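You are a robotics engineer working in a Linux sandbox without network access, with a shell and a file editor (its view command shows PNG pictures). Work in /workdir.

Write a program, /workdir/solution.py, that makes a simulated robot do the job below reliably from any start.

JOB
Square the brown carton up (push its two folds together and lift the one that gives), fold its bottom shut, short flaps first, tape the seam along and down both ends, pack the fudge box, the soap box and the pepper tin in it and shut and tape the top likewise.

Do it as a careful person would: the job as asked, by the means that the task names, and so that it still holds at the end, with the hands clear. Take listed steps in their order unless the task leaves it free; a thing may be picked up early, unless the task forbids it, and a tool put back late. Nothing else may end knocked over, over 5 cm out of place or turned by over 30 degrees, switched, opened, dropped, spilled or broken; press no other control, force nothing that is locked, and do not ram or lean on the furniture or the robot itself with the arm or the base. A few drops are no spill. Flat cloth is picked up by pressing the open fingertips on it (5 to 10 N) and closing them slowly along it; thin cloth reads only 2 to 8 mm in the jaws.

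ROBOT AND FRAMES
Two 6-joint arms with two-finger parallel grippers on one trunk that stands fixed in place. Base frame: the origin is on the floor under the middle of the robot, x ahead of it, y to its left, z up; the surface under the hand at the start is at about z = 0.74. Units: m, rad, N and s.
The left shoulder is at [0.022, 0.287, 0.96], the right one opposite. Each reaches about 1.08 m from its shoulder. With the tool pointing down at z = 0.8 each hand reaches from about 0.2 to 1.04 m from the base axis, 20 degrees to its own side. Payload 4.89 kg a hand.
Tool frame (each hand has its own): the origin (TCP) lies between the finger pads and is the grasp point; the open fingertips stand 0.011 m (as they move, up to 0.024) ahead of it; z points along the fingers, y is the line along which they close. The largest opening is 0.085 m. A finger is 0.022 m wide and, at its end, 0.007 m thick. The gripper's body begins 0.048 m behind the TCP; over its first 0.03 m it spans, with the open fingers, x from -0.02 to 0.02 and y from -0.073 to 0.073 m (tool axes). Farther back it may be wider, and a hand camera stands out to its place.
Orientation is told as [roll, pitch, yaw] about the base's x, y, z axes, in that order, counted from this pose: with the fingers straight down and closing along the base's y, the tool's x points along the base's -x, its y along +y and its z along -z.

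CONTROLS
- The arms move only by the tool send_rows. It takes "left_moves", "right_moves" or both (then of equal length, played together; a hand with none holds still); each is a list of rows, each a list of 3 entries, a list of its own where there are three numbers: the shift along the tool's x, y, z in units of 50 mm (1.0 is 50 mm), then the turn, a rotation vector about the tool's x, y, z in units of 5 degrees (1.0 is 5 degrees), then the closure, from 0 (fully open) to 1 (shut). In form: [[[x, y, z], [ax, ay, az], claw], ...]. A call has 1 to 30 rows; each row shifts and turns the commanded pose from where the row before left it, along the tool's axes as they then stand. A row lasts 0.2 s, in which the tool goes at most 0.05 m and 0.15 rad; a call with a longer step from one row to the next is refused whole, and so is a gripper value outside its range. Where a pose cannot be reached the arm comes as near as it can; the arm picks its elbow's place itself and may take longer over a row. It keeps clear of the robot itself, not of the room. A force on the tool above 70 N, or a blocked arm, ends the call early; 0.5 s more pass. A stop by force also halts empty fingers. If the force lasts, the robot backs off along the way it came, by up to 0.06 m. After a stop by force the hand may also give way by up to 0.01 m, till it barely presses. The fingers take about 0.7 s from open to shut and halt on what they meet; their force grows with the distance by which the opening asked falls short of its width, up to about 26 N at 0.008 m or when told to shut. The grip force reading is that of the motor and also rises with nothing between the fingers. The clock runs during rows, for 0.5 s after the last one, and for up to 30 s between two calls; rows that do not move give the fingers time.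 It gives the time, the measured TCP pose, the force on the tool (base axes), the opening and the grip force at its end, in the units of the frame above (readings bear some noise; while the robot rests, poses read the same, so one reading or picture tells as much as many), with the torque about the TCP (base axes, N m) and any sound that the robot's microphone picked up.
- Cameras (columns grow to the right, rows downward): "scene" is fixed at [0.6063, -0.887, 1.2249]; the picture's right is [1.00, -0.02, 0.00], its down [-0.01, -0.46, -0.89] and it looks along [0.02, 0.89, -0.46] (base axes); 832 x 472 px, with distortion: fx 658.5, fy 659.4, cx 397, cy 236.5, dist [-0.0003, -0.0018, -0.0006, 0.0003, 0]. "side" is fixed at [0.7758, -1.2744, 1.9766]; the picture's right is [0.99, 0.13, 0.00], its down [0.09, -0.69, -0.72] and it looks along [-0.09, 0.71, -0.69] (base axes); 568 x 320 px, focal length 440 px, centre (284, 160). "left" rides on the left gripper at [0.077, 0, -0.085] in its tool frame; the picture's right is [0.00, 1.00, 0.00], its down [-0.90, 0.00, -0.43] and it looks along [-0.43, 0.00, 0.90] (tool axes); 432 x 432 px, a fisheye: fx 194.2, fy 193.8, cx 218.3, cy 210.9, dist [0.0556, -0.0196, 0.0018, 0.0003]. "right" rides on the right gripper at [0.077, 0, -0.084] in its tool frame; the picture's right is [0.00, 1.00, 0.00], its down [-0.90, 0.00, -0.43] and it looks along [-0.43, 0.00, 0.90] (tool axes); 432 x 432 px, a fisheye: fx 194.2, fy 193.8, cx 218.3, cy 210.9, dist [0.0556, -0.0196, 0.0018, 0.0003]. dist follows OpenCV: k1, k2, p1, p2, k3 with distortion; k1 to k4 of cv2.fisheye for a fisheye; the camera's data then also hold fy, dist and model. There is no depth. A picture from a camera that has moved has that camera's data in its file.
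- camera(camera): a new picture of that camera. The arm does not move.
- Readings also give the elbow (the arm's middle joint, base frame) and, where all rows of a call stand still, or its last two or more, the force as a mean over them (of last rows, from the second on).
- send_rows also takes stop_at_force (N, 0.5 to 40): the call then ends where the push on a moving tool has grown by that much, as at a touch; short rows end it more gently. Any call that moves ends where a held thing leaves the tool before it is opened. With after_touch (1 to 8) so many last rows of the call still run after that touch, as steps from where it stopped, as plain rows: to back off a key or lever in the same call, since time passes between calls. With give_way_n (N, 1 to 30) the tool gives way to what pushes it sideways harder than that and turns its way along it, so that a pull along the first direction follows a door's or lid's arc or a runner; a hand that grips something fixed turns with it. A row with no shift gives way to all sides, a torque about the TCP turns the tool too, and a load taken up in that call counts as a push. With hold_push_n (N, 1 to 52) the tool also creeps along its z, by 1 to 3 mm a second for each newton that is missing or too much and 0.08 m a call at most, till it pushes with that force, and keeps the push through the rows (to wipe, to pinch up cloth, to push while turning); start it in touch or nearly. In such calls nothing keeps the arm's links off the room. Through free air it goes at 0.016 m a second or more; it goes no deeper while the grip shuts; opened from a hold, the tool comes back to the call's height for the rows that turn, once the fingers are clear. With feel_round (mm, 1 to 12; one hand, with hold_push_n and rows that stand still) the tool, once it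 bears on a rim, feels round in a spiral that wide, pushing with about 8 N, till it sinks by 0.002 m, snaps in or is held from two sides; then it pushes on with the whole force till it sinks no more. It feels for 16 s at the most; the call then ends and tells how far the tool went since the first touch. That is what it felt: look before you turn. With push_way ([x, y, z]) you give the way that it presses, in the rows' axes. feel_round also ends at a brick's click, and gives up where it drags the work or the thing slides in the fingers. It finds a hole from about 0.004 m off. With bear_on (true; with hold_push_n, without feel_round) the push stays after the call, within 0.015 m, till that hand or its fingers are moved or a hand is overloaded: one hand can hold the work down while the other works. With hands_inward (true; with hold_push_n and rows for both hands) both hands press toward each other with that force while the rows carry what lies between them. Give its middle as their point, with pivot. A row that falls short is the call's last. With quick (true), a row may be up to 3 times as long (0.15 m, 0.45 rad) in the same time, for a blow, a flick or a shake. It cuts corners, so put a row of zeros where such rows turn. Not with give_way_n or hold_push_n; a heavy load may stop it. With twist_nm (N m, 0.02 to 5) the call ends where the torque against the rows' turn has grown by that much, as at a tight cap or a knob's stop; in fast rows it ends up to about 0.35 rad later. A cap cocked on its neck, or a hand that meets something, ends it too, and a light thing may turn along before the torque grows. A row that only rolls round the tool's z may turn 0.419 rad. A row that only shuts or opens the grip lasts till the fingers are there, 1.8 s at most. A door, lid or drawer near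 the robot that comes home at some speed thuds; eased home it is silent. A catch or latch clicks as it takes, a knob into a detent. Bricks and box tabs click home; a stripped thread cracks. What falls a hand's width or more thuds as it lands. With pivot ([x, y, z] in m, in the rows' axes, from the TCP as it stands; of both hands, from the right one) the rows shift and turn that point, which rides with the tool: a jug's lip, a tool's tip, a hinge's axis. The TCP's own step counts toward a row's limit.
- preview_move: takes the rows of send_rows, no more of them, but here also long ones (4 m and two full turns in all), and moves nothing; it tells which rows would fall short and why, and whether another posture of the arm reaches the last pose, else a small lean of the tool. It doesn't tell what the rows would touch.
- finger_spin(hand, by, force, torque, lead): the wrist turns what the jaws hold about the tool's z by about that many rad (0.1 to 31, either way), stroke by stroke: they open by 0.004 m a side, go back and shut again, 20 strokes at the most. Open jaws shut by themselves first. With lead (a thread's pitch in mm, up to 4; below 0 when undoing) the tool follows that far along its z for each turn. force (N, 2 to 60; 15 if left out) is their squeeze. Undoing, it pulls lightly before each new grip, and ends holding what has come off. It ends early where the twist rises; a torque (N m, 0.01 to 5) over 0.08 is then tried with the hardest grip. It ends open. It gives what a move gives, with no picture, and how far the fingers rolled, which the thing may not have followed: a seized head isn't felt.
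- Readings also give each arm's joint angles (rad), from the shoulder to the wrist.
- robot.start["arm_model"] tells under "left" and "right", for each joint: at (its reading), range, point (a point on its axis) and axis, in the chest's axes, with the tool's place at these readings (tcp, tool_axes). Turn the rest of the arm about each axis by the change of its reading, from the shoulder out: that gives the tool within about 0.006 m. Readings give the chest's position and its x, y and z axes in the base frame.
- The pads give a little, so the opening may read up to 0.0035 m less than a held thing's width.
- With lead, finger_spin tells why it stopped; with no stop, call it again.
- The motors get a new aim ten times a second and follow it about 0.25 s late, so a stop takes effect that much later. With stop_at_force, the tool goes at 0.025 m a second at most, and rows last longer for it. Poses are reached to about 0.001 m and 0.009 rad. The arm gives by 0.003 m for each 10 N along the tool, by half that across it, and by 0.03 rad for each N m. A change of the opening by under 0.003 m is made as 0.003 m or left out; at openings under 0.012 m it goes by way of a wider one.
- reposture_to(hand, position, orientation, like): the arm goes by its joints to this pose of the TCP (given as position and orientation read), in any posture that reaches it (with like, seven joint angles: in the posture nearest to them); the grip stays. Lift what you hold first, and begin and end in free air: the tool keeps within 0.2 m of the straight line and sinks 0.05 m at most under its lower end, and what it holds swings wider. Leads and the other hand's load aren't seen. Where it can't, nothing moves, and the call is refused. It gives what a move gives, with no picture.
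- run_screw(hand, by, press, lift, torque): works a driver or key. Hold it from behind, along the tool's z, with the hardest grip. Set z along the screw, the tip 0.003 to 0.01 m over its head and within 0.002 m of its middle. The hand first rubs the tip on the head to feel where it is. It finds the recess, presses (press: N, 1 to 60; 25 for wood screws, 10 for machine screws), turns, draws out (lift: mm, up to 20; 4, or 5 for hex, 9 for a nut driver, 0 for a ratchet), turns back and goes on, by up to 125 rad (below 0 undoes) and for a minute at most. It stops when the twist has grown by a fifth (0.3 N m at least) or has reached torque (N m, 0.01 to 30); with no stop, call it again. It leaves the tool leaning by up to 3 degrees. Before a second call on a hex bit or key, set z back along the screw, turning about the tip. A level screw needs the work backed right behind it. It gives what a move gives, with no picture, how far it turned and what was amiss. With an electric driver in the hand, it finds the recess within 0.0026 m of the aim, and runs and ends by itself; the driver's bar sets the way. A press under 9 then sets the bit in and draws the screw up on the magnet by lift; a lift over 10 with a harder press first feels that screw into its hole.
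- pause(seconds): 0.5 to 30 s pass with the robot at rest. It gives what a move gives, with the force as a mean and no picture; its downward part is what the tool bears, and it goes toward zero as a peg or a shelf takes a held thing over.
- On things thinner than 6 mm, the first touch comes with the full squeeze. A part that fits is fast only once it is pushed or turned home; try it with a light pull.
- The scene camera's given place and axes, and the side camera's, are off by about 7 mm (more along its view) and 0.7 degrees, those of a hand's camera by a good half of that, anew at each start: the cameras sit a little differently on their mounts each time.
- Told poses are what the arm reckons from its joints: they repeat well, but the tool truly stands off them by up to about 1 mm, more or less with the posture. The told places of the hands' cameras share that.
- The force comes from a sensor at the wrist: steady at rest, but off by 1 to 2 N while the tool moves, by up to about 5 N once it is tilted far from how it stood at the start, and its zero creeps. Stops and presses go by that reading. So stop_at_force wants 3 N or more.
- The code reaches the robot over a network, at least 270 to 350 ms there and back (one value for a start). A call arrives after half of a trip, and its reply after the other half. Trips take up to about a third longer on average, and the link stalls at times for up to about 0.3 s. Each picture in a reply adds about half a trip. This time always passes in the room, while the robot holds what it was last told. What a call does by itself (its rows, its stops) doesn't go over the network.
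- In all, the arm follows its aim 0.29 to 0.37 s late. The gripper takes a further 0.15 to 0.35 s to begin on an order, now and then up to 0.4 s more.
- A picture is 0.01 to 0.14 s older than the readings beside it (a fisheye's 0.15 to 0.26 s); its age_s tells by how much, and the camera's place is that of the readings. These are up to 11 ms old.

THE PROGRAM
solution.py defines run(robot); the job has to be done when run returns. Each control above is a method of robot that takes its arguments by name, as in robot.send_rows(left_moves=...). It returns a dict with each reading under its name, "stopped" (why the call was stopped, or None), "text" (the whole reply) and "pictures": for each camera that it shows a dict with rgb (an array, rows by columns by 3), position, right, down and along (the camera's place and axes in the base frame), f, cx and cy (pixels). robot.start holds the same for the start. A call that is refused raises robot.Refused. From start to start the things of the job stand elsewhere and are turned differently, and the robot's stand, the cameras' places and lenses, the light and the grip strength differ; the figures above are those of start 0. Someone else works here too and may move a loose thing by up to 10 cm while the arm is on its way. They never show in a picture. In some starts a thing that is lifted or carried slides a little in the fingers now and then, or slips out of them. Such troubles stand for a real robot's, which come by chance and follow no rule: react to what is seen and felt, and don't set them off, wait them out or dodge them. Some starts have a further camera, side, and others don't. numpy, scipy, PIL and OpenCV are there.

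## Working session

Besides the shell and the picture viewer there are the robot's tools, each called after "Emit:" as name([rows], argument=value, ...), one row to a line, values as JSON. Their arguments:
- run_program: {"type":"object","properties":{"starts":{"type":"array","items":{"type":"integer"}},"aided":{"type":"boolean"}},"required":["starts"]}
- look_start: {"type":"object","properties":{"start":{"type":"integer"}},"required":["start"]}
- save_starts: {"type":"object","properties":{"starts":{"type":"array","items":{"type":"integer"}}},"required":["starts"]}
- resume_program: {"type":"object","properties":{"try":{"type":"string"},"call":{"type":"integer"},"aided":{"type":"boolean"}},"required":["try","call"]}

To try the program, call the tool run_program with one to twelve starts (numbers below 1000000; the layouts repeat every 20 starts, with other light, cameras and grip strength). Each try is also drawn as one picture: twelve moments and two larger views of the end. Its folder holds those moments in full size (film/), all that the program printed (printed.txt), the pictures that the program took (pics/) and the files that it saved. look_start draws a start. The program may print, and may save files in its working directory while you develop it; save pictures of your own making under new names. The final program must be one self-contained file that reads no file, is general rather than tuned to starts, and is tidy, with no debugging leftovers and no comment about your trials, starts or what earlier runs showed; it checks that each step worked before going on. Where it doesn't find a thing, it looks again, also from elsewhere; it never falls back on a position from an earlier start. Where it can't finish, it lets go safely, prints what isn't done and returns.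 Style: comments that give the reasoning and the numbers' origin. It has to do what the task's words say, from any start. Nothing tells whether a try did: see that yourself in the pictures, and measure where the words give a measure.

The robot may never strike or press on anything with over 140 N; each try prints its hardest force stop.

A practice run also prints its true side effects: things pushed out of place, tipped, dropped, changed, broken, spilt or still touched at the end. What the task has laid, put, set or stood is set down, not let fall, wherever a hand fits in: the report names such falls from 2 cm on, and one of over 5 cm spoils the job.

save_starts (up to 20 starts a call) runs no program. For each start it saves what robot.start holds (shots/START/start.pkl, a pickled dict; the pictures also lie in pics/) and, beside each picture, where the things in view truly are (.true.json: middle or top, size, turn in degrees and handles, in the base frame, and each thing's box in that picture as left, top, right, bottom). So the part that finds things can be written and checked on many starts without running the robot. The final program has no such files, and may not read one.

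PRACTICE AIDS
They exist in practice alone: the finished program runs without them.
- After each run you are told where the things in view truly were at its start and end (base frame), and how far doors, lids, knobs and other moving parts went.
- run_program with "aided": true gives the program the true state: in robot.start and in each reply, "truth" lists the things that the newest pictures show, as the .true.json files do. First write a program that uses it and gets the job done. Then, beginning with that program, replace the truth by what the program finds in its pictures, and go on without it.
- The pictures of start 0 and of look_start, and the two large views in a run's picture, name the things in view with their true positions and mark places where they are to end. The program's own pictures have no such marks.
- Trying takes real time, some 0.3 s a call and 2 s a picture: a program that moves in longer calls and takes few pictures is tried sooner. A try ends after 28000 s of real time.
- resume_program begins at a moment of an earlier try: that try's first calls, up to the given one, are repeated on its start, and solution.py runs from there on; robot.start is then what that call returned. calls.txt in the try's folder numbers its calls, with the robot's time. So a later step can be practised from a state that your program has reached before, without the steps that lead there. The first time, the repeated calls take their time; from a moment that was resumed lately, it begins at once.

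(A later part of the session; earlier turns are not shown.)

Emit:
run_program(starts=[802,804,807,809,813,815,816,818,823,826,837,841])

```text
start 802: the program ran to its end; ended at 1078 s after 492 calls; force stops 0; side effects: none; picture: runs/063_start802/film.png
truly, at the start (base frame, m): brown carton middle [0.637, -0.063, 0.742], turned -46.0 degrees; fudge box middle [0.368, 0.117, 0.767], turned -44.0 degrees; brown carton inside top [0.605, -0.094, 0.828], turned -46.0 degrees; soap box middle [0.445, 0.196, 0.766], turned -44.0 degrees; pepper tin middle [0.522, 0.275, 0.768], turned -44.0 degrees; brown carton back bottom flap middle [0.687, -0.25, 0.752], turned to 0.0 degrees (shut 90.0, open 0.0); brown carton front bottom flap middle [0.569, -0.128, 0.742], turned to 0.0 degrees (shut 90.0, open 0.0); brown carton left bottom flap middle [0.548, -0.1, 0.749], turned to 0.0 degrees (shut 90.0, open 0.0); brown carton right bottom flap middle [0.714, -0.273, 0.745], turned to -0.0 degrees (shut 90.0, open 0.0); brown carton back wall middle [0.755, -0.185, 0.752], turned to 178.0 degrees (shut 90.0, open 0.0); brown carton left wall middle [0.612, -0.037, 0.749], turned to 2.0 degrees (shut 90.0, open 0.0); brown carton back top flap middle [0.822, -0.12, 0.752], turned to 0.0 degrees (shut 90.0, open 0.0); brown carton front top flap middle [0.704, 0.002, 0.742], turned to 0.0 degrees (shut 90.0, open 0.0); brown carton left top flap middle [0.677, 0.025, 0.749], turned to 0.0 degrees (shut 90.0, open 0.0); narrow board middle [0.445, 0.196, 0.744], turned -44.0 degrees; open gear bag middle [0.654, 0.421, 0.794]
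truly, at the end (base frame, m): brown carton middle [0.682, 0.012, 0.792], turned -26.0 degrees; fudge box middle [0.644, -0.069, 0.761], turned -116.0 degrees; brown carton inside top [0.643, -0.065, 0.748], turned -26.0 degrees; soap box middle [0.63, -0.097, 0.796], turned -116.0 degrees; pepper tin middle [0.662, -0.032, 0.799], turned 32.0 degrees; brown carton left top flap middle [0.574, -0.031, 0.838], turned to 91.1 degrees (shut 90.0, open 0.0); brown carton right top flap middle [0.715, -0.101, 0.839], turned to 90.6 degrees (shut 90.0, open 0.0); brown carton back top flap middle [0.627, -0.106, 0.843], turned to 90.1 degrees (shut 90.0, open 0.0); brown carton front top flap middle [0.663, -0.026, 0.843], turned to 90.3 degrees (shut 90.0, open 0.0); brown carton left wall middle [0.535, -0.012, 0.792], turned to 88.9 degrees (shut 90.0, open 0.0); brown carton right wall middle [0.754, -0.12, 0.792], turned to 88.9 degrees (shut 90.0, open 0.0); brown carton back wall middle [0.608, -0.145, 0.792], turned to 91.1 degrees (shut 90.0, open 0.0); brown carton left bottom flap middle [0.574, -0.031, 0.746], turned to 90.0 degrees (shut 90.0, open 0.0); brown carton back bottom flap middle [0.627, -0.106, 0.742], turned to 90.0 degrees (shut 90.0, open 0.0); brown carton front bottom flap middle [0.663, -0.026, 0.742], turned to 90.0 degrees (shut 90.0, open 0.0); narrow board middle [0.445, 0.196, 0.744], turned -44.0 degrees
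truly, parts that move: brown carton back bottom flap turns from 90 (shut) to 0 (open) degrees: 0 at the start, 0 to 90.3 on the way, 90 at the end; brown carton front bottom flap turns from 90 (shut) to 0 (open) degrees: 0 at the start, 0 to 90.4 on the way, 90 at the end; brown carton left bottom flap turns from 90 (shut) to 0 (open) degrees: 0 at the start, 0 to 155.1 on the way, 90 at the end; brown carton right bottom flap turns from 90 (shut) to 0 (open) degrees: -0 at the start, -0 to 146.8 on the way, 89.7 at the end; brown carton back wall turns from 90 (shut) to 0 (open) degrees: 178 at the start, 47.1 to 178 on the way, 91.1 at the end; brown carton left wall turns from 90 (shut) to 0 (open) degrees: 2 at the start, 2 to 132.9 on the way, 88.9 at the end; brown carton back top flap turns from 90 (shut) to 0 (open) degrees: 0 at the start, -1.5 to 90.3 on the way, 90.1 at the end; brown carton front top flap turns from 90 (shut) to 0 (open) degrees: 0 at the start, 0 to 90.3 on the way, 90.3 at the end
The carton is packed and taped shut.

start 804: the program ran to its end; ended at 1460 s after 726 calls; force stops 0; side effects: none; picture: runs/063_start804/film.png
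truly, at the start (base frame, m): brown carton middle [0.644, -0.081, 0.742], turned -17.0 degrees; fudge box middle [0.402, 0.008, 0.767], turned -36.0 degrees; brown carton inside top [0.631, -0.124, 0.828], turned -17.0 degrees; soap box middle [0.468, 0.097, 0.766], turned -36.0 degrees; pepper tin middle [0.533, 0.185, 0.768], turned -36.0 degrees; brown carton left bottom flap middle [0.584, -0.158, 0.749], turned to 0.0 degrees (shut 90.0, open 0.0); brown carton front bottom flap middle [0.617, -0.171, 0.742], turned to 0.0 degrees (shut 90.0, open 0.0); brown carton left wall middle [0.61, -0.071, 0.749], turned to 2.0 degrees (shut 90.0, open 0.0); open gear bag middle [0.654, 0.35, 0.794]; brown carton back bottom flap middle [0.78, -0.22, 0.752], turned to 0.0 degrees (shut 90.0, open 0.0); narrow board middle [0.468, 0.097, 0.744], turned -36.0 degrees; brown carton right bottom flap middle [0.815, -0.226, 0.745], turned to -0.0 degrees (shut 90.0, open 0.0); brown carton back wall middle [0.807, -0.13, 0.752], turned to 178.0 degrees (shut 90.0, open 0.0); brown carton left top flap middle [0.635, 0.015, 0.749], turned to 0.0 degrees (shut 90.0, open 0.0); brown carton front top flap middle [0.67, 0.009, 0.742], turned to 0.0 degrees (shut 90.0, open 0.0); brown carton right wall middle [0.84, -0.14, 0.745], turned to 2.0 degrees (shut 90.0, open 0.0)
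truly, at the end (base frame, m): brown carton middle [0.688, -0.066, 0.792], turned -25.0 degrees; fudge box middle [0.652, -0.145, 0.761], turned -115.0 degrees; brown carton inside top [0.652, -0.145, 0.748], turned -25.0 degrees; soap box middle [0.637, -0.176, 0.796], turned -115.0 degrees; pepper tin middle [0.669, -0.111, 0.799], turned 44.0 degrees; brown carton left top flap middle [0.581, -0.112, 0.838], turned to 91.1 degrees (shut 90.0, open 0.0); brown carton right top flap middle [0.724, -0.178, 0.838], turned to 91.2 degrees (shut 90.0, open 0.0); brown carton back top flap middle [0.635, -0.185, 0.843], turned to 90.2 degrees (shut 90.0, open 0.0); brown carton front top flap middle [0.671, -0.105, 0.843], turned to 90.3 degrees (shut 90.0, open 0.0); brown carton left wall middle [0.542, -0.095, 0.792], turned to 89.8 degrees (shut 90.0, open 0.0); brown carton right wall middle [0.763, -0.196, 0.792], turned to 89.8 degrees (shut 90.0, open 0.0); brown carton back wall middle [0.617, -0.224, 0.792], turned to 90.2 degrees (shut 90.0, open 0.0); brown carton left bottom flap middle [0.581, -0.112, 0.745], turned to 89.7 degrees (shut 90.0, open 0.0); brown carton right bottom flap middle [0.724, -0.178, 0.745], turned to 89.7 degrees (shut 90.0, open 0.0); narrow board middle [0.468, 0.097, 0.744], turned -36.0 degrees; brown carton back bottom flap middle [0.635, -0.185, 0.742], turned to 90.0 degrees (shut 90.0, open 0.0)
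truly, parts that move: brown carton left bottom flap turns from 90 (shut) to 0 (open) degrees: 0 at the start, 0 to 146.2 on the way, 89.7 at the end; brown carton front bottom flap turns from 90 (shut) to 0 (open) degrees: 0 at the start, 0 to 90.3 on the way, 90 at the end; brown carton left wall turns from 90 (shut) to 0 (open) degrees: 2 at the start, 2 to 133.5 on the way, 89.8 at the end; brown carton back bottom flap turns from 90 (shut) to 0 (open) degrees: 0 at the start, 0 to 90.3 on the way, 90 at the end; brown carton right bottom flap turns from 90 (shut) to 0 (open) degrees: -0 at the start, -0 to 155.3 on the way, 89.7 at the end; brown carton back wall turns from 90 (shut) to 0 (open) degrees: 178 at the start, 46.5 to 178 on the way, 90.2 at the end; brown carton left top flap turns from 90 (shut) to 0 (open) degrees: 0 at the start, 0 to 150.4 on the way, 91.1 at the end; brown carton front top flap turns from 90 (shut) to 0 (open) degrees: 0 at the start, 0 to 90.4 on the way, 90.3 at the end
tape, try 1: the tape does not cover the seam and both ends
tape, try 2: the tape does not cover the seam and both ends
The carton is packed and taped shut.

start 807: the program ran to its end; ended at 1022 s after 489 calls; force stops 0; side effects: none; picture: runs/063_start807/film.png
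truly, at the start (base frame, m): brown carton middle [0.633, -0.088, 0.742], turned -45.0 degrees; fudge box middle [0.539, 0.241, 0.767], turned 144.0 degrees; brown carton inside top [0.601, -0.12, 0.828], turned -45.0 degrees; soap box middle [0.474, 0.153, 0.766], turned 144.0 degrees; pepper tin middle [0.409, 0.064, 0.768], turned 144.0 degrees; brown carton back bottom flap middle [0.687, -0.275, 0.752], turned to 0.0 degrees (shut 90.0, open 0.0); brown carton right bottom flap middle [0.714, -0.297, 0.745], turned to -0.0 degrees (shut 90.0, open 0.0); open gear bag middle [0.654, 0.35, 0.794]; brown carton back wall middle [0.753, -0.209, 0.752], turned to 178.0 degrees (shut 90.0, open 0.0); brown carton back top flap middle [0.819, -0.142, 0.752], turned to 0.0 degrees (shut 90.0, open 0.0); narrow board middle [0.474, 0.153, 0.744], turned 144.0 degrees; brown carton front bottom flap middle [0.567, -0.155, 0.742], turned to 0.0 degrees (shut 90.0, open 0.0); red tape gun middle [0.936, -0.371, 0.769], turned 45.0 degrees; brown carton left bottom flap middle [0.544, -0.127, 0.749], turned to 0.0 degrees (shut 90.0, open 0.0); brown carton left wall middle [0.608, -0.064, 0.749], turned to 2.0 degrees (shut 90.0, open 0.0); brown carton front top flap middle [0.699, -0.022, 0.742], turned to 0.0 degrees (shut 90.0, open 0.0)
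truly, at the end (base frame, m): brown carton middle [0.692, -0.063, 0.792], turned -27.0 degrees; fudge box middle [0.651, -0.137, 0.761], turned 63.0 degrees; brown carton inside top [0.653, -0.141, 0.748], turned -27.0 degrees; soap box middle [0.631, -0.172, 0.796], turned 64.0 degrees; pepper tin middle [0.666, -0.103, 0.799], turned -121.0 degrees; brown carton left top flap middle [0.582, -0.106, 0.839], turned to 90.2 degrees (shut 90.0, open 0.0); brown carton right top flap middle [0.723, -0.175, 0.839], turned to 90.2 degrees (shut 90.0, open 0.0); brown carton back top flap middle [0.632, -0.179, 0.843], turned to 90.0 degrees (shut 90.0, open 0.0); brown carton front top flap middle [0.672, -0.102, 0.843], turned to 90.2 degrees (shut 90.0, open 0.0); brown carton left wall middle [0.543, -0.086, 0.792], turned to 90.4 degrees (shut 90.0, open 0.0); brown carton right wall middle [0.761, -0.195, 0.792], turned to 90.4 degrees (shut 90.0, open 0.0); brown carton back wall middle [0.613, -0.218, 0.792], turned to 89.6 degrees (shut 90.0, open 0.0); brown carton left bottom flap middle [0.582, -0.106, 0.745], turned to 89.7 degrees (shut 90.0, open 0.0); brown carton back bottom flap middle [0.632, -0.179, 0.742], turned to 90.0 degrees (shut 90.0, open 0.0); brown carton front bottom flap middle [0.672, -0.102, 0.742], turned to 90.0 degrees (shut 90.0, open 0.0); narrow board middle [0.474, 0.153, 0.744], turned 144.0 degrees
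truly, parts that move: brown carton back bottom flap turns from 90 (shut) to 0 (open) degrees: 0 at the start, 0 to 90.3 on the way, 90 at the end; brown carton right bottom flap turns from 90 (shut) to 0 (open) degrees: -0 at the start, -0 to 147 on the way, 89.7 at the end; brown carton back wall turns from 90 (shut) to 0 (open) degrees: 178 at the start, 46.6 to 178 on the way, 89.6 at the end; brown carton back top flap turns from 90 (shut) to 0 (open) degrees: 0 at the start, -2.1 to 90.3 on the way, 90 at the end; brown carton front bottom flap turns from 90 (shut) to 0 (open) degrees: 0 at the start, 0 to 90.3 on the way, 90 at the end; brown carton left bottom flap turns from 90 (shut) to 0 (open) degrees: 0 at the start, 0 to 153.9 on the way, 89.7 at the end; brown carton left wall turns from 90 (shut) to 0 (open) degrees: 2 at the start, 2 to 133.4 on the way, 90.4 at the end; brown carton front top flap turns from 90 (shut) to 0 (open) degrees: 0 at the start, 0 to 90.3 on the way, 90.2 at the end
The carton is packed and taped shut.

start 809: the program ran to its end; ended at 1501 s after 667 calls; force stops 0; side effects: none; picture: runs/063_start809/film.png
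truly, at the start (base frame, m): fudge box middle [0.349, 0.066, 0.767], turned -46.0 degrees; brown carton inside top [0.567, -0.132, 0.828], turned -25.0 degrees; soap box middle [0.428, 0.142, 0.766], turned -46.0 degrees; pepper tin middle [0.507, 0.218, 0.768], turned -46.0 degrees; brown carton back bottom flap middle [0.7, -0.248, 0.752], turned to 0.0 degrees (shut 90.0, open 0.0); brown carton right bottom flap middle [0.734, -0.259, 0.745], turned to -0.0 degrees (shut 90.0, open 0.0); open gear bag middle [0.619, 0.386, 0.794]; brown carton front bottom flap middle [0.546, -0.176, 0.742], turned to 0.0 degrees (shut 90.0, open 0.0); brown carton left bottom flap middle [0.516, -0.158, 0.749], turned to 0.0 degrees (shut 90.0, open 0.0); narrow board middle [0.428, 0.142, 0.744], turned -46.0 degrees; brown carton back wall middle [0.74, -0.163, 0.752], turned to 178.0 degrees (shut 90.0, open 0.0); brown carton right wall middle [0.772, -0.178, 0.745], turned to 2.0 degrees (shut 90.0, open 0.0); brown carton left wall middle [0.554, -0.077, 0.749], turned to 2.0 degrees (shut 90.0, open 0.0); red tape gun middle [0.89, -0.297, 0.769], turned 43.0 degrees; brown carton left top flap middle [0.592, 0.005, 0.749], turned to 0.0 degrees (shut 90.0, open 0.0); brown carton back top flap middle [0.78, -0.078, 0.752], turned to 0.0 degrees (shut 90.0, open 0.0)
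truly, at the end (base frame, m): brown carton middle [0.618, -0.073, 0.792], turned -101.0 degrees; fudge box middle [0.529, -0.055, 0.762], turned 170.0 degrees; brown carton inside top [0.533, -0.057, 0.748], turned -101.0 degrees; soap box middle [0.502, -0.06, 0.797], turned 169.0 degrees; pepper tin middle [0.589, -0.064, 0.799], turned -18.0 degrees; brown carton left top flap middle [0.555, 0.06, 0.882], turned to 1.3 degrees (shut 90.0, open 0.0); brown carton back top flap middle [0.447, -0.043, 0.886], turned to 0.2 degrees (shut 90.0, open 0.0); brown carton front top flap middle [0.617, -0.073, 0.886], turned to 1.4 degrees (shut 90.0, open 0.0); brown carton left wall middle [0.555, 0.061, 0.792], turned to 89.1 degrees (shut 90.0, open 0.0); brown carton back wall middle [0.447, -0.043, 0.792], turned to 90.9 degrees (shut 90.0, open 0.0); brown carton right top flap middle [0.51, -0.177, 0.882], turned to 1.3 degrees (shut 90.0, open 0.0); red tape gun middle [0.889, -0.297, 0.769], turned 44.0 degrees; brown carton left bottom flap middle [0.548, 0.019, 0.745], turned to 89.7 degrees (shut 90.0, open 0.0); brown carton back bottom flap middle [0.489, -0.051, 0.742], turned to 90.0 degrees (shut 90.0, open 0.0); brown carton front bottom flap middle [0.575, -0.065, 0.742], turned to 90.0 degrees (shut 90.0, open 0.0); narrow board middle [0.425, 0.144, 0.744], turned -47.0 degrees
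truly, parts that move: brown carton back bottom flap turns from 90 (shut) to 0 (open) degrees: 0 at the start, 0 to 90.3 on the way, 90 at the end; brown carton right bottom flap turns from 90 (shut) to 0 (open) degrees: -0 at the start, -0 to 151.2 on the way, 89.7 at the end; brown carton front bottom flap turns from 90 (shut) to 0 (open) degrees: 0 at the start, 0 to 90.3 on the way, 90 at the end; brown carton left bottom flap turns from 90 (shut) to 0 (open) degrees: 0 at the start, 0 to 150.5 on the way, 89.7 at the end; brown carton back wall turns from 90 (shut) to 0 (open) degrees: 178 at the start, 47 to 178 on the way, 90.9 at the end; brown carton right wall turns from 90 (shut) to 0 (open) degrees: 2 at the start, 2 to 133 on the way, 89.1 at the end; brown carton left wall turns from 90 (shut) to 0 (open) degrees: 2 at the start, 2 to 133 on the way, 89.1 at the end; brown carton left top flap turns from 90 (shut) to 0 (open) degrees: 0 at the start, 0 to 5.8 on the way, 1.3 at the end
pack, try 1: the soap box has not come to stand
pack, try 1: the pepper tin is not in its place
pack, try 2: the pepper tin is not found
pack, try 3: the carton is not found
pack, try 4: the carton is not found
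pack, try 5: the carton is not found
pack, try 6: the carton is not found
pack, try 7: the carton is not found
pack, try 8: the carton is not found
Stopped, because the carton is not found. Not done: packing the pepper tin, shutting and taping its top, putting the tape gun back.

start 813: the program ran to its end; ended at 1031 s after 474 calls; force stops 0; side effects: none; picture: runs/063_start813/film.png
truly, at the start (base frame, m): brown carton middle [0.633, -0.018, 0.742], turned -45.0 degrees; fudge box middle [0.385, 0.103, 0.767], turned -45.0 degrees; brown carton inside top [0.601, -0.049, 0.828], turned -45.0 degrees; soap box middle [0.463, 0.18, 0.766], turned -45.0 degrees; pepper tin middle [0.541, 0.258, 0.768], turned -45.0 degrees; brown carton back bottom flap middle [0.687, -0.204, 0.752], turned to 0.0 degrees (shut 90.0, open 0.0); brown carton front bottom flap middle [0.567, -0.084, 0.742], turned to 0.0 degrees (shut 90.0, open 0.0); brown carton left bottom flap middle [0.544, -0.056, 0.749], turned to 0.0 degrees (shut 90.0, open 0.0); brown carton right bottom flap middle [0.714, -0.226, 0.745], turned to -0.0 degrees (shut 90.0, open 0.0); open gear bag middle [0.654, 0.421, 0.794]; brown carton back wall middle [0.753, -0.138, 0.752], turned to 178.0 degrees (shut 90.0, open 0.0); brown carton left wall middle [0.608, 0.007, 0.749], turned to 2.0 degrees (shut 90.0, open 0.0); brown carton right wall middle [0.778, -0.163, 0.745], turned to 2.0 degrees (shut 90.0, open 0.0); narrow board middle [0.463, 0.18, 0.744], turned -45.0 degrees; brown carton back top flap middle [0.819, -0.071, 0.752], turned to 0.0 degrees (shut 90.0, open 0.0); brown carton front top flap middle [0.699, 0.049, 0.742], turned to 0.0 degrees (shut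 90.0, open 0.0)
truly, at the end (base frame, m): brown carton middle [0.691, 0.005, 0.792], turned -27.0 degrees; fudge box middle [0.653, -0.076, 0.761], turned -116.0 degrees; brown carton inside top [0.652, -0.072, 0.748], turned -27.0 degrees; soap box middle [0.638, -0.108, 0.796], turned -116.0 degrees; pepper tin middle [0.678, -0.033, 0.799], turned 47.0 degrees; brown carton left top flap middle [0.585, -0.037, 0.838], turned to 91.2 degrees (shut 90.0, open 0.0); brown carton right top flap middle [0.724, -0.11, 0.838], turned to 91.2 degrees (shut 90.0, open 0.0); brown carton back top flap middle [0.637, -0.114, 0.843], turned to 90.0 degrees (shut 90.0, open 0.0); brown carton front top flap middle [0.672, -0.033, 0.843], turned to 90.3 degrees (shut 90.0, open 0.0); brown carton left wall middle [0.546, -0.019, 0.792], turned to 88.1 degrees (shut 90.0, open 0.0); brown carton right wall middle [0.763, -0.129, 0.792], turned to 88.1 degrees (shut 90.0, open 0.0); brown carton back wall middle [0.618, -0.152, 0.792], turned to 91.9 degrees (shut 90.0, open 0.0); brown carton left bottom flap middle [0.585, -0.037, 0.745], turned to 89.7 degrees (shut 90.0, open 0.0); brown carton back bottom flap middle [0.637, -0.114, 0.742], turned to 90.0 degrees (shut 90.0, open 0.0); narrow board middle [0.463, 0.18, 0.744], turned -45.0 degrees; brown carton front bottom flap middle [0.672, -0.033, 0.742], turned to 90.0 degrees (shut 90.0, open 0.0)
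truly, parts that move: brown carton back bottom flap turns from 90 (shut) to 0 (open) degrees: 0 at the start, 0 to 90.3 on the way, 90 at the end; brown carton front bottom flap turns from 90 (shut) to 0 (open) degrees: 0 at the start, 0 to 90.3 on the way, 90 at the end; brown carton left bottom flap turns from 90 (shut) to 0 (open) degrees: 0 at the start, 0 to 149.4 on the way, 89.7 at the end; brown carton right bottom flap turns from 90 (shut) to 0 (open) degrees: -0 at the start, -0 to 151.1 on the way, 89.7 at the end; brown carton back wall turns from 90 (shut) to 0 (open) degrees: 178 at the start, 47.4 to 178 on the way, 91.9 at the end; brown carton left wall turns from 90 (shut) to 0 (open) degrees: 2 at the start, 2 to 132.6 on the way, 88.1 at the end; brown carton right wall turns from 90 (shut) to 0 (open) degrees: 2 at the start, 2 to 132.6 on the way, 88.1 at the end; brown carton back top flap turns from 90 (shut) to 0 (open) degrees: 0 at the start, 0 to 90.3 on the way, 90 at the end
The carton is packed and taped shut.

start 815: the program ran to its end; ended at 1092 s after 525 calls; force stops 0; side effects: none; picture: runs/063_start815/film.png
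truly, at the start (base frame, m): brown carton middle [0.702, -0.094, 0.742], turned -36.0 degrees; fudge box middle [0.417, -0.01, 0.767], turned -49.0 degrees; brown carton inside top [0.676, -0.13, 0.828], turned -36.0 degrees; soap box middle [0.5, 0.063, 0.766], turned -49.0 degrees; pepper tin middle [0.583, 0.135, 0.768], turned -49.0 degrees; narrow board middle [0.5, 0.063, 0.744], turned -49.0 degrees; brown carton left bottom flap middle [0.621, -0.147, 0.749], turned to 0.0 degrees (shut 90.0, open 0.0); brown carton front bottom flap middle [0.647, -0.17, 0.742], turned to 0.0 degrees (shut 90.0, open 0.0); open gear bag middle [0.69, 0.315, 0.794]; brown carton back bottom flap middle [0.785, -0.27, 0.752], turned to 0.0 degrees (shut 90.0, open 0.0); brown carton left wall middle [0.673, -0.074, 0.749], turned to 2.0 degrees (shut 90.0, open 0.0); brown carton left top flap middle [0.726, -0.001, 0.749], turned to 0.0 degrees (shut 90.0, open 0.0); brown carton right bottom flap middle [0.816, -0.287, 0.745], turned to -0.0 degrees (shut 90.0, open 0.0); brown carton back wall middle [0.84, -0.194, 0.752], turned to 178.0 degrees (shut 90.0, open 0.0); brown carton front top flap middle [0.757, -0.018, 0.742], turned to 0.0 degrees (shut 90.0, open 0.0); brown carton back top flap middle [0.895, -0.117, 0.752], turned to 0.0 degrees (shut 90.0, open 0.0)
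truly, at the end (base frame, m): brown carton middle [0.711, -0.087, 0.792], turned -27.0 degrees; fudge box middle [0.675, -0.163, 0.761], turned -117.0 degrees; brown carton inside top [0.672, -0.165, 0.748], turned -27.0 degrees; soap box middle [0.659, -0.196, 0.796], turned -117.0 degrees; pepper tin middle [0.692, -0.128, 0.799], turned 33.0 degrees; brown carton left top flap middle [0.604, -0.129, 0.838], turned to 91.0 degrees (shut 90.0, open 0.0); brown carton right top flap middle [0.743, -0.202, 0.839], turned to 90.1 degrees (shut 90.0, open 0.0); brown carton back top flap middle [0.655, -0.205, 0.843], turned to 90.0 degrees (shut 90.0, open 0.0); brown carton front top flap middle [0.692, -0.126, 0.843], turned to 90.3 degrees (shut 90.0, open 0.0); brown carton left wall middle [0.565, -0.11, 0.792], turned to 88.7 degrees (shut 90.0, open 0.0); brown carton right wall middle [0.782, -0.221, 0.792], turned to 88.7 degrees (shut 90.0, open 0.0); brown carton back wall middle [0.635, -0.244, 0.792], turned to 91.3 degrees (shut 90.0, open 0.0); brown carton left bottom flap middle [0.604, -0.129, 0.745], turned to 89.7 degrees (shut 90.0, open 0.0); narrow board middle [0.5, 0.063, 0.744], turned -49.0 degrees; brown carton back bottom flap middle [0.655, -0.205, 0.742], turned to 90.0 degrees (shut 90.0, open 0.0); brown carton front bottom flap middle [0.692, -0.126, 0.742], turned to 90.0 degrees (shut 90.0, open 0.0)
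truly, parts that move: brown carton left bottom flap turns from 90 (shut) to 0 (open) degrees: 0 at the start, 0 to 146.9 on the way, 89.7 at the end; brown carton front bottom flap turns from 90 (shut) to 0 (open) degrees: 0 at the start, 0 to 90.3 on the way, 90 at the end; brown carton back bottom flap turns from 90 (shut) to 0 (open) degrees: 0 at the start, 0 to 90.3 on the way, 90 at the end; brown carton left wall turns from 90 (shut) to 0 (open) degrees: 2 at the start, 2 to 133.4 on the way, 88.7 at the end; brown carton left top flap turns from 90 (shut) to 0 (open) degrees: 0 at the start, 0 to 150.6 on the way, 91 at the end; brown carton right bottom flap turns from 90 (shut) to 0 (open) degrees: -0 at the start, -0 to 154.3 on the way, 89.7 at the end; brown carton back wall turns from 90 (shut) to 0 (open) degrees: 178 at the start, 46.6 to 178 on the way, 91.3 at the end; brown carton front top flap turns from 90 (shut) to 0 (open) degrees: 0 at the start, 0 to 90.3 on the way, 90.3 at the end
pack, try 1: what the hand held has left it
The carton is packed and taped shut.

start 816: the program ran to its end; ended at 1033 s after 488 calls; force stops 0; side effects: none; picture: runs/063_start816/film.png
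truly, at the start (base frame, m): brown carton middle [0.66, -0.06, 0.742], turned -77.0 degrees; fudge box middle [0.536, 0.16, 0.767], turned 131.0 degrees; brown carton inside top [0.616, -0.07, 0.828], turned -77.0 degrees; soap box middle [0.453, 0.088, 0.766], turned 131.0 degrees; pepper tin middle [0.371, 0.015, 0.768], turned 131.0 degrees; brown carton right bottom flap middle [0.62, -0.28, 0.745], turned to -0.0 degrees (shut 90.0, open 0.0); brown carton back bottom flap middle [0.608, -0.247, 0.752], turned to 0.0 degrees (shut 90.0, open 0.0); brown carton right wall middle [0.707, -0.259, 0.745], turned to 2.0 degrees (shut 90.0, open 0.0); brown carton back wall middle [0.699, -0.225, 0.752], turned to 178.0 degrees (shut 90.0, open 0.0); narrow board middle [0.453, 0.088, 0.744], turned 131.0 degrees; open gear bag middle [0.654, 0.35, 0.794]; brown carton right top flap middle [0.795, -0.238, 0.745], turned to -0.0 degrees (shut 90.0, open 0.0); brown carton back top flap middle [0.79, -0.203, 0.752], turned to 0.0 degrees (shut 90.0, open 0.0); brown carton left bottom flap middle [0.564, -0.047, 0.749], turned to 0.0 degrees (shut 90.0, open 0.0); brown carton left wall middle [0.651, -0.026, 0.749], turned to 2.0 degrees (shut 90.0, open 0.0); brown carton front bottom flap middle [0.568, -0.082, 0.742], turned to 0.0 degrees (shut 90.0, open 0.0)
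truly, at the end (base frame, m): brown carton middle [0.686, -0.057, 0.792], turned -24.0 degrees; fudge box middle [0.649, -0.137, 0.761], turned 66.0 degrees; brown carton inside top [0.651, -0.136, 0.748], turned -24.0 degrees; soap box middle [0.634, -0.168, 0.796], turned 66.0 degrees; brown carton left top flap middle [0.579, -0.104, 0.838], turned to 90.9 degrees (shut 90.0, open 0.0); brown carton right top flap middle [0.723, -0.168, 0.838], turned to 91.0 degrees (shut 90.0, open 0.0); brown carton back top flap middle [0.633, -0.176, 0.843], turned to 90.1 degrees (shut 90.0, open 0.0); brown carton front top flap middle [0.668, -0.096, 0.843], turned to 90.3 degrees (shut 90.0, open 0.0); brown carton left wall middle [0.54, -0.087, 0.792], turned to 89.8 degrees (shut 90.0, open 0.0); brown carton right wall middle [0.762, -0.186, 0.792], turned to 89.8 degrees (shut 90.0, open 0.0); brown carton back wall middle [0.616, -0.216, 0.792], turned to 90.2 degrees (shut 90.0, open 0.0); brown carton left bottom flap middle [0.579, -0.104, 0.745], turned to 89.7 degrees (shut 90.0, open 0.0); brown carton right bottom flap middle [0.723, -0.168, 0.746], turned to 90.7 degrees (shut 90.0, open 0.0); narrow board middle [0.45, 0.098, 0.744], turned 132.0 degrees; brown carton back bottom flap middle [0.633, -0.176, 0.742], turned to 90.0 degrees (shut 90.0, open 0.0); brown carton front bottom flap middle [0.668, -0.096, 0.742], turned to 90.0 degrees (shut 90.0, open 0.0)
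truly, parts that move: brown carton right bottom flap turns from 90 (shut) to 0 (open) degrees: -0 at the start, -0 to 156.4 on the way, 90.7 at the end; brown carton back bottom flap turns from 90 (shut) to 0 (open) degrees: 0 at the start, -0.1 to 90.3 on the way, 90 at the end; brown carton right wall turns from 90 (shut) to 0 (open) degrees: 2 at the start, 2 to 133.7 on the way, 89.8 at the end; brown carton back wall turns from 90 (shut) to 0 (open) degrees: 178 at the start, 46.3 to 178 on the way, 90.2 at the end; brown carton right top flap turns from 90 (shut) to 0 (open) degrees: -0 at the start, -0 to 150.6 on the way, 91 at the end; brown carton back top flap turns from 90 (shut) to 0 (open) degrees: 0 at the start, 0 to 90.3 on the way, 90.1 at the end; brown carton left bottom flap turns from 90 (shut) to 0 (open) degrees: 0 at the start, 0 to 144.2 on the way, 89.7 at the end; brown carton left wall turns from 90 (shut) to 0 (open) degrees: 2 at the start, 2 to 133.7 on the way, 89.8 at the end
The carton is packed and taped shut.

start 818: the program ran to its end; ended at 1325 s after 613 calls; force stops 0; side effects: ship boat0 was pushed out of place; picture: runs/063_start818/film.png
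truly, at the start (base frame, m): brown carton middle [0.611, 0.03, 0.742], turned -34.0 degrees; fudge box middle [0.359, 0.129, 0.767], turned -43.0 degrees; brown carton inside top [0.586, -0.007, 0.828], turned -34.0 degrees; soap box middle [0.433, 0.21, 0.766], turned -43.0 degrees; pepper tin middle [0.508, 0.291, 0.768], turned -43.0 degrees; open gear bag middle [0.619, 0.456, 0.794]; brown carton back bottom flap middle [0.7, -0.143, 0.752], turned to 0.0 degrees (shut 90.0, open 0.0); narrow board middle [0.433, 0.21, 0.744], turned -43.0 degrees; brown carton right bottom flap middle [0.731, -0.159, 0.745], turned to -0.0 degrees (shut 90.0, open 0.0); brown carton front bottom flap middle [0.559, -0.048, 0.742], turned to 0.0 degrees (shut 90.0, open 0.0); brown carton left bottom flap middle [0.532, -0.025, 0.749], turned to 0.0 degrees (shut 90.0, open 0.0); brown carton back wall middle [0.752, -0.065, 0.752], turned to 178.0 degrees (shut 90.0, open 0.0); brown carton left top flap middle [0.632, 0.124, 0.749], turned to 0.0 degrees (shut 90.0, open 0.0); brown carton right wall middle [0.781, -0.084, 0.745], turned to 2.0 degrees (shut 90.0, open 0.0); carton leaflet middle [0.836, 0.249, 0.873], turned -44.0 degrees; brown carton left wall middle [0.582, 0.049, 0.749], turned to 2.0 degrees (shut 90.0, open 0.0)
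truly, at the end (base frame, m): brown carton middle [0.653, 0.041, 0.792], turned -23.0 degrees; fudge box middle [0.621, -0.039, 0.761], turned -114.0 degrees; brown carton inside top [0.619, -0.039, 0.748], turned -23.0 degrees; soap box middle [0.605, -0.071, 0.796], turned -114.0 degrees; pepper tin middle [0.635, -0.002, 0.799], turned 101.0 degrees; brown carton left top flap middle [0.548, -0.007, 0.838], turned to 91.1 degrees (shut 90.0, open 0.0); brown carton right top flap middle [0.692, -0.071, 0.838], turned to 91.2 degrees (shut 90.0, open 0.0); brown carton back top flap middle [0.603, -0.08, 0.843], turned to 90.0 degrees (shut 90.0, open 0.0); brown carton front top flap middle [0.636, 0.001, 0.843], turned to 90.3 degrees (shut 90.0, open 0.0); brown carton left wall middle [0.508, 0.009, 0.792], turned to 89.3 degrees (shut 90.0, open 0.0); brown carton right wall middle [0.732, -0.088, 0.792], turned to 89.3 degrees (shut 90.0, open 0.0); brown carton back wall middle [0.586, -0.119, 0.792], turned to 90.7 degrees (shut 90.0, open 0.0); brown carton left bottom flap middle [0.548, -0.007, 0.745], turned to 89.7 degrees (shut 90.0, open 0.0); brown carton back bottom flap middle [0.603, -0.08, 0.742], turned to 90.0 degrees (shut 90.0, open 0.0); narrow board middle [0.433, 0.21, 0.744], turned -43.0 degrees; brown carton front bottom flap middle [0.636, 0.001, 0.742], turned to 90.0 degrees (shut 90.0, open 0.0)
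truly, parts that move: brown carton back bottom flap turns from 90 (shut) to 0 (open) degrees: 0 at the start, 0 to 90.4 on the way, 90 at the end; brown carton right bottom flap turns from 90 (shut) to 0 (open) degrees: -0 at the start, -0 to 152.1 on the way, 89.7 at the end; brown carton front bottom flap turns from 90 (shut) to 0 (open) degrees: 0 at the start, 0 to 90.3 on the way, 90 at the end; brown carton left bottom flap turns from 90 (shut) to 0 (open) degrees: 0 at the start, 0 to 149.6 on the way, 89.7 at the end; brown carton back wall turns from 90 (shut) to 0 (open) degrees: 178 at the start, 47.1 to 178 on the way, 90.7 at the end; brown carton left top flap turns from 90 (shut) to 0 (open) degrees: 0 at the start, 0 to 149.1 on the way, 91.1 at the end; brown carton right wall turns from 90 (shut) to 0 (open) degrees: 2 at the start, 2 to 132.9 on the way, 89.3 at the end; brown carton left wall turns from 90 (shut) to 0 (open) degrees: 2 at the start, 2 to 132.9 on the way, 89.3 at the end
return gun, try 1: what the hand held has left it
pack, try 1: the pepper tin is not in the jaws
pack, try 2: what the hand held has left it
The carton is packed and taped shut.

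start 823: the program ran to its end; ended at 1090 s after 520 calls; force stops 0; side effects: none; picture: runs/063_start823/film.png
truly, at the start (base frame, m): brown carton middle [0.646, -0.095, 0.742], turned -49.0 degrees; fudge box middle [0.581, 0.199, 0.767], turned 133.0 degrees; brown carton inside top [0.612, -0.125, 0.828], turned -49.0 degrees; soap box middle [0.5, 0.124, 0.766], turned 133.0 degrees; pepper tin middle [0.419, 0.049, 0.768], turned 133.0 degrees; brown carton left bottom flap middle [0.555, -0.128, 0.749], turned to 0.0 degrees (shut 90.0, open 0.0); brown carton front bottom flap middle [0.575, -0.157, 0.742], turned to 0.0 degrees (shut 90.0, open 0.0); brown carton left wall middle [0.623, -0.069, 0.749], turned to 2.0 degrees (shut 90.0, open 0.0); brown carton back bottom flap middle [0.687, -0.285, 0.752], turned to 0.0 degrees (shut 90.0, open 0.0); narrow board middle [0.5, 0.124, 0.744], turned 133.0 degrees; brown carton right bottom flap middle [0.712, -0.309, 0.745], turned to -0.0 degrees (shut 90.0, open 0.0); brown carton back wall middle [0.757, -0.224, 0.752], turned to 178.0 degrees (shut 90.0, open 0.0); open gear bag middle [0.69, 0.386, 0.794]; brown carton left top flap middle [0.691, -0.01, 0.749], turned to 0.0 degrees (shut 90.0, open 0.0); brown carton front top flap middle [0.717, -0.034, 0.742], turned to 0.0 degrees (shut 90.0, open 0.0); brown carton right wall middle [0.781, -0.25, 0.745], turned to 2.0 degrees (shut 90.0, open 0.0)
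truly, at the end (base frame, m): brown carton middle [0.721, -0.035, 0.792], turned -28.0 degrees; fudge box middle [0.684, -0.117, 0.761], turned 63.0 degrees; brown carton inside top [0.681, -0.112, 0.748], turned -28.0 degrees; soap box middle [0.668, -0.151, 0.796], turned 63.0 degrees; pepper tin middle [0.709, -0.087, 0.799], turned -106.0 degrees; brown carton left top flap middle [0.614, -0.076, 0.837], turned to 92.4 degrees (shut 90.0, open 0.0); brown carton right top flap middle [0.752, -0.152, 0.838], turned to 91.4 degrees (shut 90.0, open 0.0); brown carton back top flap middle [0.666, -0.154, 0.843], turned to 90.0 degrees (shut 90.0, open 0.0); brown carton front top flap middle [0.701, -0.074, 0.843], turned to 90.3 degrees (shut 90.0, open 0.0); brown carton left wall middle [0.575, -0.057, 0.792], turned to 87.9 degrees (shut 90.0, open 0.0); brown carton right wall middle [0.791, -0.17, 0.792], turned to 87.9 degrees (shut 90.0, open 0.0); brown carton back wall middle [0.646, -0.192, 0.792], turned to 92.1 degrees (shut 90.0, open 0.0); brown carton left bottom flap middle [0.614, -0.076, 0.745], turned to 89.7 degrees (shut 90.0, open 0.0); narrow board middle [0.5, 0.124, 0.744], turned 133.0 degrees; brown carton back bottom flap middle [0.666, -0.154, 0.742], turned to 90.0 degrees (shut 90.0, open 0.0); red tape gun middle [0.942, -0.324, 0.769], turned 70.0 degrees
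truly, parts that move: brown carton left bottom flap turns from 90 (shut) to 0 (open) degrees: 0 at the start, 0 to 148.1 on the way, 89.7 at the end; brown carton front bottom flap turns from 90 (shut) to 0 (open) degrees: 0 at the start, 0 to 90.3 on the way, 90 at the end; brown carton left wall turns from 90 (shut) to 0 (open) degrees: 2 at the start, 2 to 133.3 on the way, 87.9 at the end; brown carton back bottom flap turns from 90 (shut) to 0 (open) degrees: 0 at the start, 0 to 90.3 on the way, 90 at the end; brown carton right bottom flap turns from 90 (shut) to 0 (open) degrees: -0 at the start, -0 to 153.1 on the way, 89.7 at the end; brown carton back wall turns from 90 (shut) to 0 (open) degrees: 178 at the start, 46.7 to 178 on the way, 92.1 at the end; brown carton left top flap turns from 90 (shut) to 0 (open) degrees: 0 at the start, 0 to 152.8 on the way, 92.4 at the end; brown carton front top flap turns from 90 (shut) to 0 (open) degrees: 0 at the start, 0 to 90.3 on the way, 90.3 at the end
pack, try 1: the hand has come down on the soap box
The carton is packed and taped shut.

start 826: the program ran to its end; ended at 1233 s after 588 calls; force stops 0; side effects: none; picture: runs/063_start826/film.png
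truly, at the start (base frame, m): brown carton middle [0.436, -0.131, 0.742], turned -72.0 degrees; fudge box middle [0.44, 0.16, 0.767], turned -88.0 degrees; brown carton inside top [0.394, -0.144, 0.828], turned -72.0 degrees; soap box middle [0.55, 0.163, 0.766], turned -88.0 degrees; pepper tin middle [0.66, 0.166, 0.768], turned -88.0 degrees; brown carton back top flap middle [0.577, -0.264, 0.752], turned to 0.0 degrees (shut 90.0, open 0.0); open gear bag middle [0.81, 0.185, 0.794]; brown carton right top flap middle [0.584, -0.299, 0.745], turned to -0.0 degrees (shut 90.0, open 0.0); brown carton back wall middle [0.488, -0.293, 0.752], turned to 178.0 degrees (shut 90.0, open 0.0); brown carton right wall middle [0.498, -0.326, 0.745], turned to 2.0 degrees (shut 90.0, open 0.0); red tape gun middle [0.555, -0.463, 0.769], turned -4.0 degrees; narrow board middle [0.55, 0.163, 0.744], turned -88.0 degrees; brown carton back bottom flap middle [0.398, -0.321, 0.752], turned to 0.0 degrees (shut 90.0, open 0.0); brown carton right bottom flap middle [0.412, -0.353, 0.745], turned to -0.0 degrees (shut 90.0, open 0.0); brown carton front top flap middle [0.526, -0.102, 0.742], turned to 0.0 degrees (shut 90.0, open 0.0); brown carton left top flap middle [0.511, -0.07, 0.749], turned to 0.0 degrees (shut 90.0, open 0.0)
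truly, at the end (base frame, m): brown carton middle [0.517, -0.107, 0.792], turned -28.0 degrees; fudge box middle [0.473, -0.181, 0.761], turned -118.0 degrees; brown carton inside top [0.477, -0.184, 0.748], turned -28.0 degrees; soap box middle [0.458, -0.213, 0.796], turned -119.0 degrees; pepper tin middle [0.494, -0.145, 0.799], turned -10.0 degrees; brown carton left top flap middle [0.404, -0.147, 0.839], turned to 90.3 degrees (shut 90.0, open 0.0); brown carton right top flap middle [0.544, -0.218, 0.838], turned to 91.8 degrees (shut 90.0, open 0.0); brown carton back top flap middle [0.451, -0.22, 0.843], turned to 90.1 degrees (shut 90.0, open 0.0); brown carton front top flap middle [0.497, -0.145, 0.843], turned to 90.3 degrees (shut 90.0, open 0.0); brown carton left wall middle [0.367, -0.125, 0.792], turned to 91.8 degrees (shut 90.0, open 0.0); brown carton right wall middle [0.582, -0.24, 0.792], turned to 91.8 degrees (shut 90.0, open 0.0); brown carton back wall middle [0.431, -0.258, 0.792], turned to 88.2 degrees (shut 90.0, open 0.0); red tape gun middle [0.555, -0.462, 0.769], turned -5.0 degrees; brown carton left bottom flap middle [0.404, -0.147, 0.746], turned to 89.9 degrees (shut 90.0, open 0.0); brown carton back bottom flap middle [0.451, -0.22, 0.742], turned to 90.0 degrees (shut 90.0, open 0.0); brown carton front bottom flap middle [0.497, -0.145, 0.742], turned to 90.0 degrees (shut 90.0, open 0.0)
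truly, parts that move: brown carton back top flap turns from 90 (shut) to 0 (open) degrees: 0 at the start, 0 to 90.3 on the way, 90.1 at the end; brown carton right top flap turns from 90 (shut) to 0 (open) degrees: -0 at the start, -0 to 151.8 on the way, 91.8 at the end; brown carton back wall turns from 90 (shut) to 0 (open) degrees: 178 at the start, 46.6 to 178 on the way, 88.2 at the end; brown carton right wall turns from 90 (shut) to 0 (open) degrees: 2 at the start, 2 to 133.4 on the way, 91.8 at the end; brown carton back bottom flap turns from 90 (shut) to 0 (open) degrees: 0 at the start, 0 to 90.3 on the way, 90 at the end; brown carton right bottom flap turns from 90 (shut) to 0 (open) degrees: -0 at the start, -0 to 146.6 on the way, 89.7 at the end; brown carton front top flap turns from 90 (shut) to 0 (open) degrees: 0 at the start, 0 to 90.3 on the way, 90.3 at the end; brown carton left top flap turns from 90 (shut) to 0 (open) degrees: 0 at the start, 0 to 149.2 on the way, 90.3 at the end
pack, try 1: the pepper tin is not in the jaws
The carton is packed and taped shut.

start 837: the program ran to its end; ended at 1023 s after 496 calls; force stops 0; side effects: none; picture: runs/063_start837/film.png
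truly, at the start (base frame, m): brown carton middle [0.647, -0.104, 0.742], turned -39.0 degrees; fudge box middle [0.404, 0.011, 0.767], turned -41.0 degrees; brown carton inside top [0.619, -0.139, 0.828], turned -39.0 degrees; soap box middle [0.476, 0.095, 0.766], turned -41.0 degrees; pepper tin middle [0.548, 0.178, 0.768], turned -41.0 degrees; brown carton back bottom flap middle [0.72, -0.284, 0.752], turned to 0.0 degrees (shut 90.0, open 0.0); brown carton right bottom flap middle [0.75, -0.303, 0.745], turned to -0.0 degrees (shut 90.0, open 0.0); open gear bag middle [0.654, 0.35, 0.794]; brown carton front bottom flap middle [0.588, -0.177, 0.742], turned to 0.0 degrees (shut 90.0, open 0.0); brown carton left bottom flap middle [0.563, -0.152, 0.749], turned to 0.0 degrees (shut 90.0, open 0.0); narrow board middle [0.476, 0.095, 0.744], turned -41.0 degrees; brown carton back wall middle [0.779, -0.211, 0.752], turned to 178.0 degrees (shut 90.0, open 0.0); brown carton right wall middle [0.807, -0.233, 0.745], turned to 2.0 degrees (shut 90.0, open 0.0); brown carton left wall middle [0.62, -0.082, 0.749], turned to 2.0 degrees (shut 90.0, open 0.0); red tape gun middle [0.928, -0.336, 0.769], turned 53.0 degrees; brown carton back top flap middle [0.838, -0.138, 0.752], turned to 0.0 degrees (shut 90.0, open 0.0)
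truly, at the end (base frame, m): brown carton middle [0.684, -0.063, 0.792], turned -28.0 degrees; fudge box middle [0.646, -0.14, 0.761], turned -118.0 degrees; brown carton inside top [0.643, -0.139, 0.748], turned -28.0 degrees; soap box middle [0.628, -0.172, 0.796], turned -118.0 degrees; pepper tin middle [0.658, -0.108, 0.799], turned 51.0 degrees; brown carton left top flap middle [0.575, -0.102, 0.838], turned to 90.9 degrees (shut 90.0, open 0.0); brown carton right top flap middle [0.713, -0.178, 0.839], turned to 90.6 degrees (shut 90.0, open 0.0); brown carton back top flap middle [0.625, -0.179, 0.843], turned to 90.1 degrees (shut 90.0, open 0.0); brown carton front top flap middle [0.664, -0.101, 0.843], turned to 90.3 degrees (shut 90.0, open 0.0); brown carton left wall middle [0.537, -0.082, 0.792], turned to 88.8 degrees (shut 90.0, open 0.0); brown carton right wall middle [0.752, -0.198, 0.792], turned to 88.8 degrees (shut 90.0, open 0.0); brown carton back wall middle [0.604, -0.217, 0.792], turned to 91.2 degrees (shut 90.0, open 0.0); brown carton left bottom flap middle [0.575, -0.102, 0.747], turned to 92.2 degrees (shut 90.0, open 0.0); narrow board middle [0.476, 0.095, 0.744], turned -41.0 degrees; brown carton back bottom flap middle [0.625, -0.179, 0.742], turned to 90.0 degrees (shut 90.0, open 0.0); brown carton front bottom flap middle [0.664, -0.101, 0.742], turned to 90.0 degrees (shut 90.0, open 0.0)
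truly, parts that move: brown carton back bottom flap turns from 90 (shut) to 0 (open) degrees: 0 at the start, 0 to 90.3 on the way, 90 at the end; brown carton right bottom flap turns from 90 (shut) to 0 (open) degrees: -0 at the start, -0 to 143.8 on the way, 89.7 at the end; brown carton front bottom flap turns from 90 (shut) to 0 (open) degrees: 0 at the start, 0 to 90.4 on the way, 90 at the end; brown carton left bottom flap turns from 90 (shut) to 0 (open) degrees: 0 at the start, 0 to 159 on the way, 92.2 at the end; brown carton back wall turns from 90 (shut) to 0 (open) degrees: 178 at the start, 46.7 to 178 on the way, 91.2 at the end; brown carton right wall turns from 90 (shut) to 0 (open) degrees: 2 at the start, 2 to 133.3 on the way, 88.8 at the end; brown carton left wall turns from 90 (shut) to 0 (open) degrees: 2 at the start, 2 to 133.3 on the way, 88.8 at the end; brown carton back top flap turns from 90 (shut) to 0 (open) degrees: 0 at the start, -3.3 to 90.3 on the way, 90.1 at the end
The carton is packed and taped shut.

start 841: the program ran to its end; ended at 1093 s after 504 calls; force stops 0; side effects: none; picture: runs/063_start841/film.png
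truly, at the start (base frame, m): brown carton middle [0.656, -0.165, 0.742], turned -54.0 degrees; fudge box middle [0.406, 0.014, 0.767], turned -38.0 degrees; brown carton inside top [0.62, -0.192, 0.828], turned -54.0 degrees; soap box middle [0.474, 0.1, 0.766], turned -38.0 degrees; pepper tin middle [0.542, 0.186, 0.768], turned -38.0 degrees; open gear bag middle [0.654, 0.28, 0.794]; narrow board middle [0.474, 0.1, 0.744], turned -38.0 degrees; brown carton back bottom flap middle [0.681, -0.358, 0.752], turned to 0.0 degrees (shut 90.0, open 0.0); brown carton front bottom flap middle [0.581, -0.221, 0.742], turned to 0.0 degrees (shut 90.0, open 0.0); brown carton right bottom flap middle [0.705, -0.384, 0.745], turned to -0.0 degrees (shut 90.0, open 0.0); brown carton left bottom flap middle [0.563, -0.19, 0.749], turned to 0.0 degrees (shut 90.0, open 0.0); brown carton left top flap middle [0.708, -0.084, 0.749], turned to 0.0 degrees (shut 90.0, open 0.0); carton leaflet middle [0.908, 0.067, 0.873], turned -44.0 degrees; brown carton back wall middle [0.757, -0.302, 0.752], turned to 178.0 degrees (shut 90.0, open 0.0); brown carton left wall middle [0.635, -0.137, 0.749], turned to 2.0 degrees (shut 90.0, open 0.0); brown carton front top flap middle [0.732, -0.11, 0.742], turned to 0.0 degrees (shut 90.0, open 0.0)
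truly, at the end (base frame, m): brown carton middle [0.676, -0.118, 0.792], turned -25.0 degrees; fudge box middle [0.64, -0.202, 0.761], turned -114.0 degrees; brown carton inside top [0.639, -0.196, 0.748], turned -25.0 degrees; soap box middle [0.625, -0.236, 0.796], turned -115.0 degrees; pepper tin middle [0.654, -0.167, 0.799], turned 75.0 degrees; brown carton left top flap middle [0.57, -0.163, 0.838], turned to 90.9 degrees (shut 90.0, open 0.0); brown carton right top flap middle [0.712, -0.231, 0.839], turned to 90.4 degrees (shut 90.0, open 0.0); brown carton back top flap middle [0.624, -0.237, 0.843], turned to 90.1 degrees (shut 90.0, open 0.0); brown carton front top flap middle [0.658, -0.157, 0.843], turned to 90.3 degrees (shut 90.0, open 0.0); brown carton left wall middle [0.53, -0.145, 0.792], turned to 88.7 degrees (shut 90.0, open 0.0); brown carton right wall middle [0.751, -0.249, 0.792], turned to 88.7 degrees (shut 90.0, open 0.0); brown carton back wall middle [0.605, -0.276, 0.792], turned to 91.3 degrees (shut 90.0, open 0.0); brown carton left bottom flap middle [0.57, -0.163, 0.745], turned to 89.7 degrees (shut 90.0, open 0.0); brown carton back bottom flap middle [0.624, -0.237, 0.742], turned to 90.0 degrees (shut 90.0, open 0.0); brown carton front bottom flap middle [0.658, -0.157, 0.742], turned to 90.0 degrees (shut 90.0, open 0.0); narrow board middle [0.474, 0.1, 0.744], turned -38.0 degrees
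truly, parts that move: brown carton back bottom flap turns from 90 (shut) to 0 (open) degrees: 0 at the start, 0 to 90.3 on the way, 90 at the end; brown carton front bottom flap turns from 90 (shut) to 0 (open) degrees: 0 at the start, 0 to 90.3 on the way, 90 at the end; brown carton right bottom flap turns from 90 (shut) to 0 (open) degrees: -0 at the start, -0 to 152.4 on the way, 89.7 at the end; brown carton left bottom flap turns from 90 (shut) to 0 (open) degrees: 0 at the start, 0 to 149.1 on the way, 89.7 at the end; brown carton left top flap turns from 90 (shut) to 0 (open) degrees: 0 at the start, 0 to 150.3 on the way, 90.9 at the end; brown carton back wall turns from 90 (shut) to 0 (open) degrees: 178 at the start, 46.9 to 178 on the way, 91.3 at the end; brown carton left wall turns from 90 (shut) to 0 (open) degrees: 2 at the start, 2 to 133.1 on the way, 88.7 at the end; brown carton front top flap turns from 90 (shut) to 0 (open) degrees: 0 at the start, 0 to 90.3 on the way, 90.3 at the end
pack, try 1: what the hand held has left it
The carton is packed and taped shut.
```

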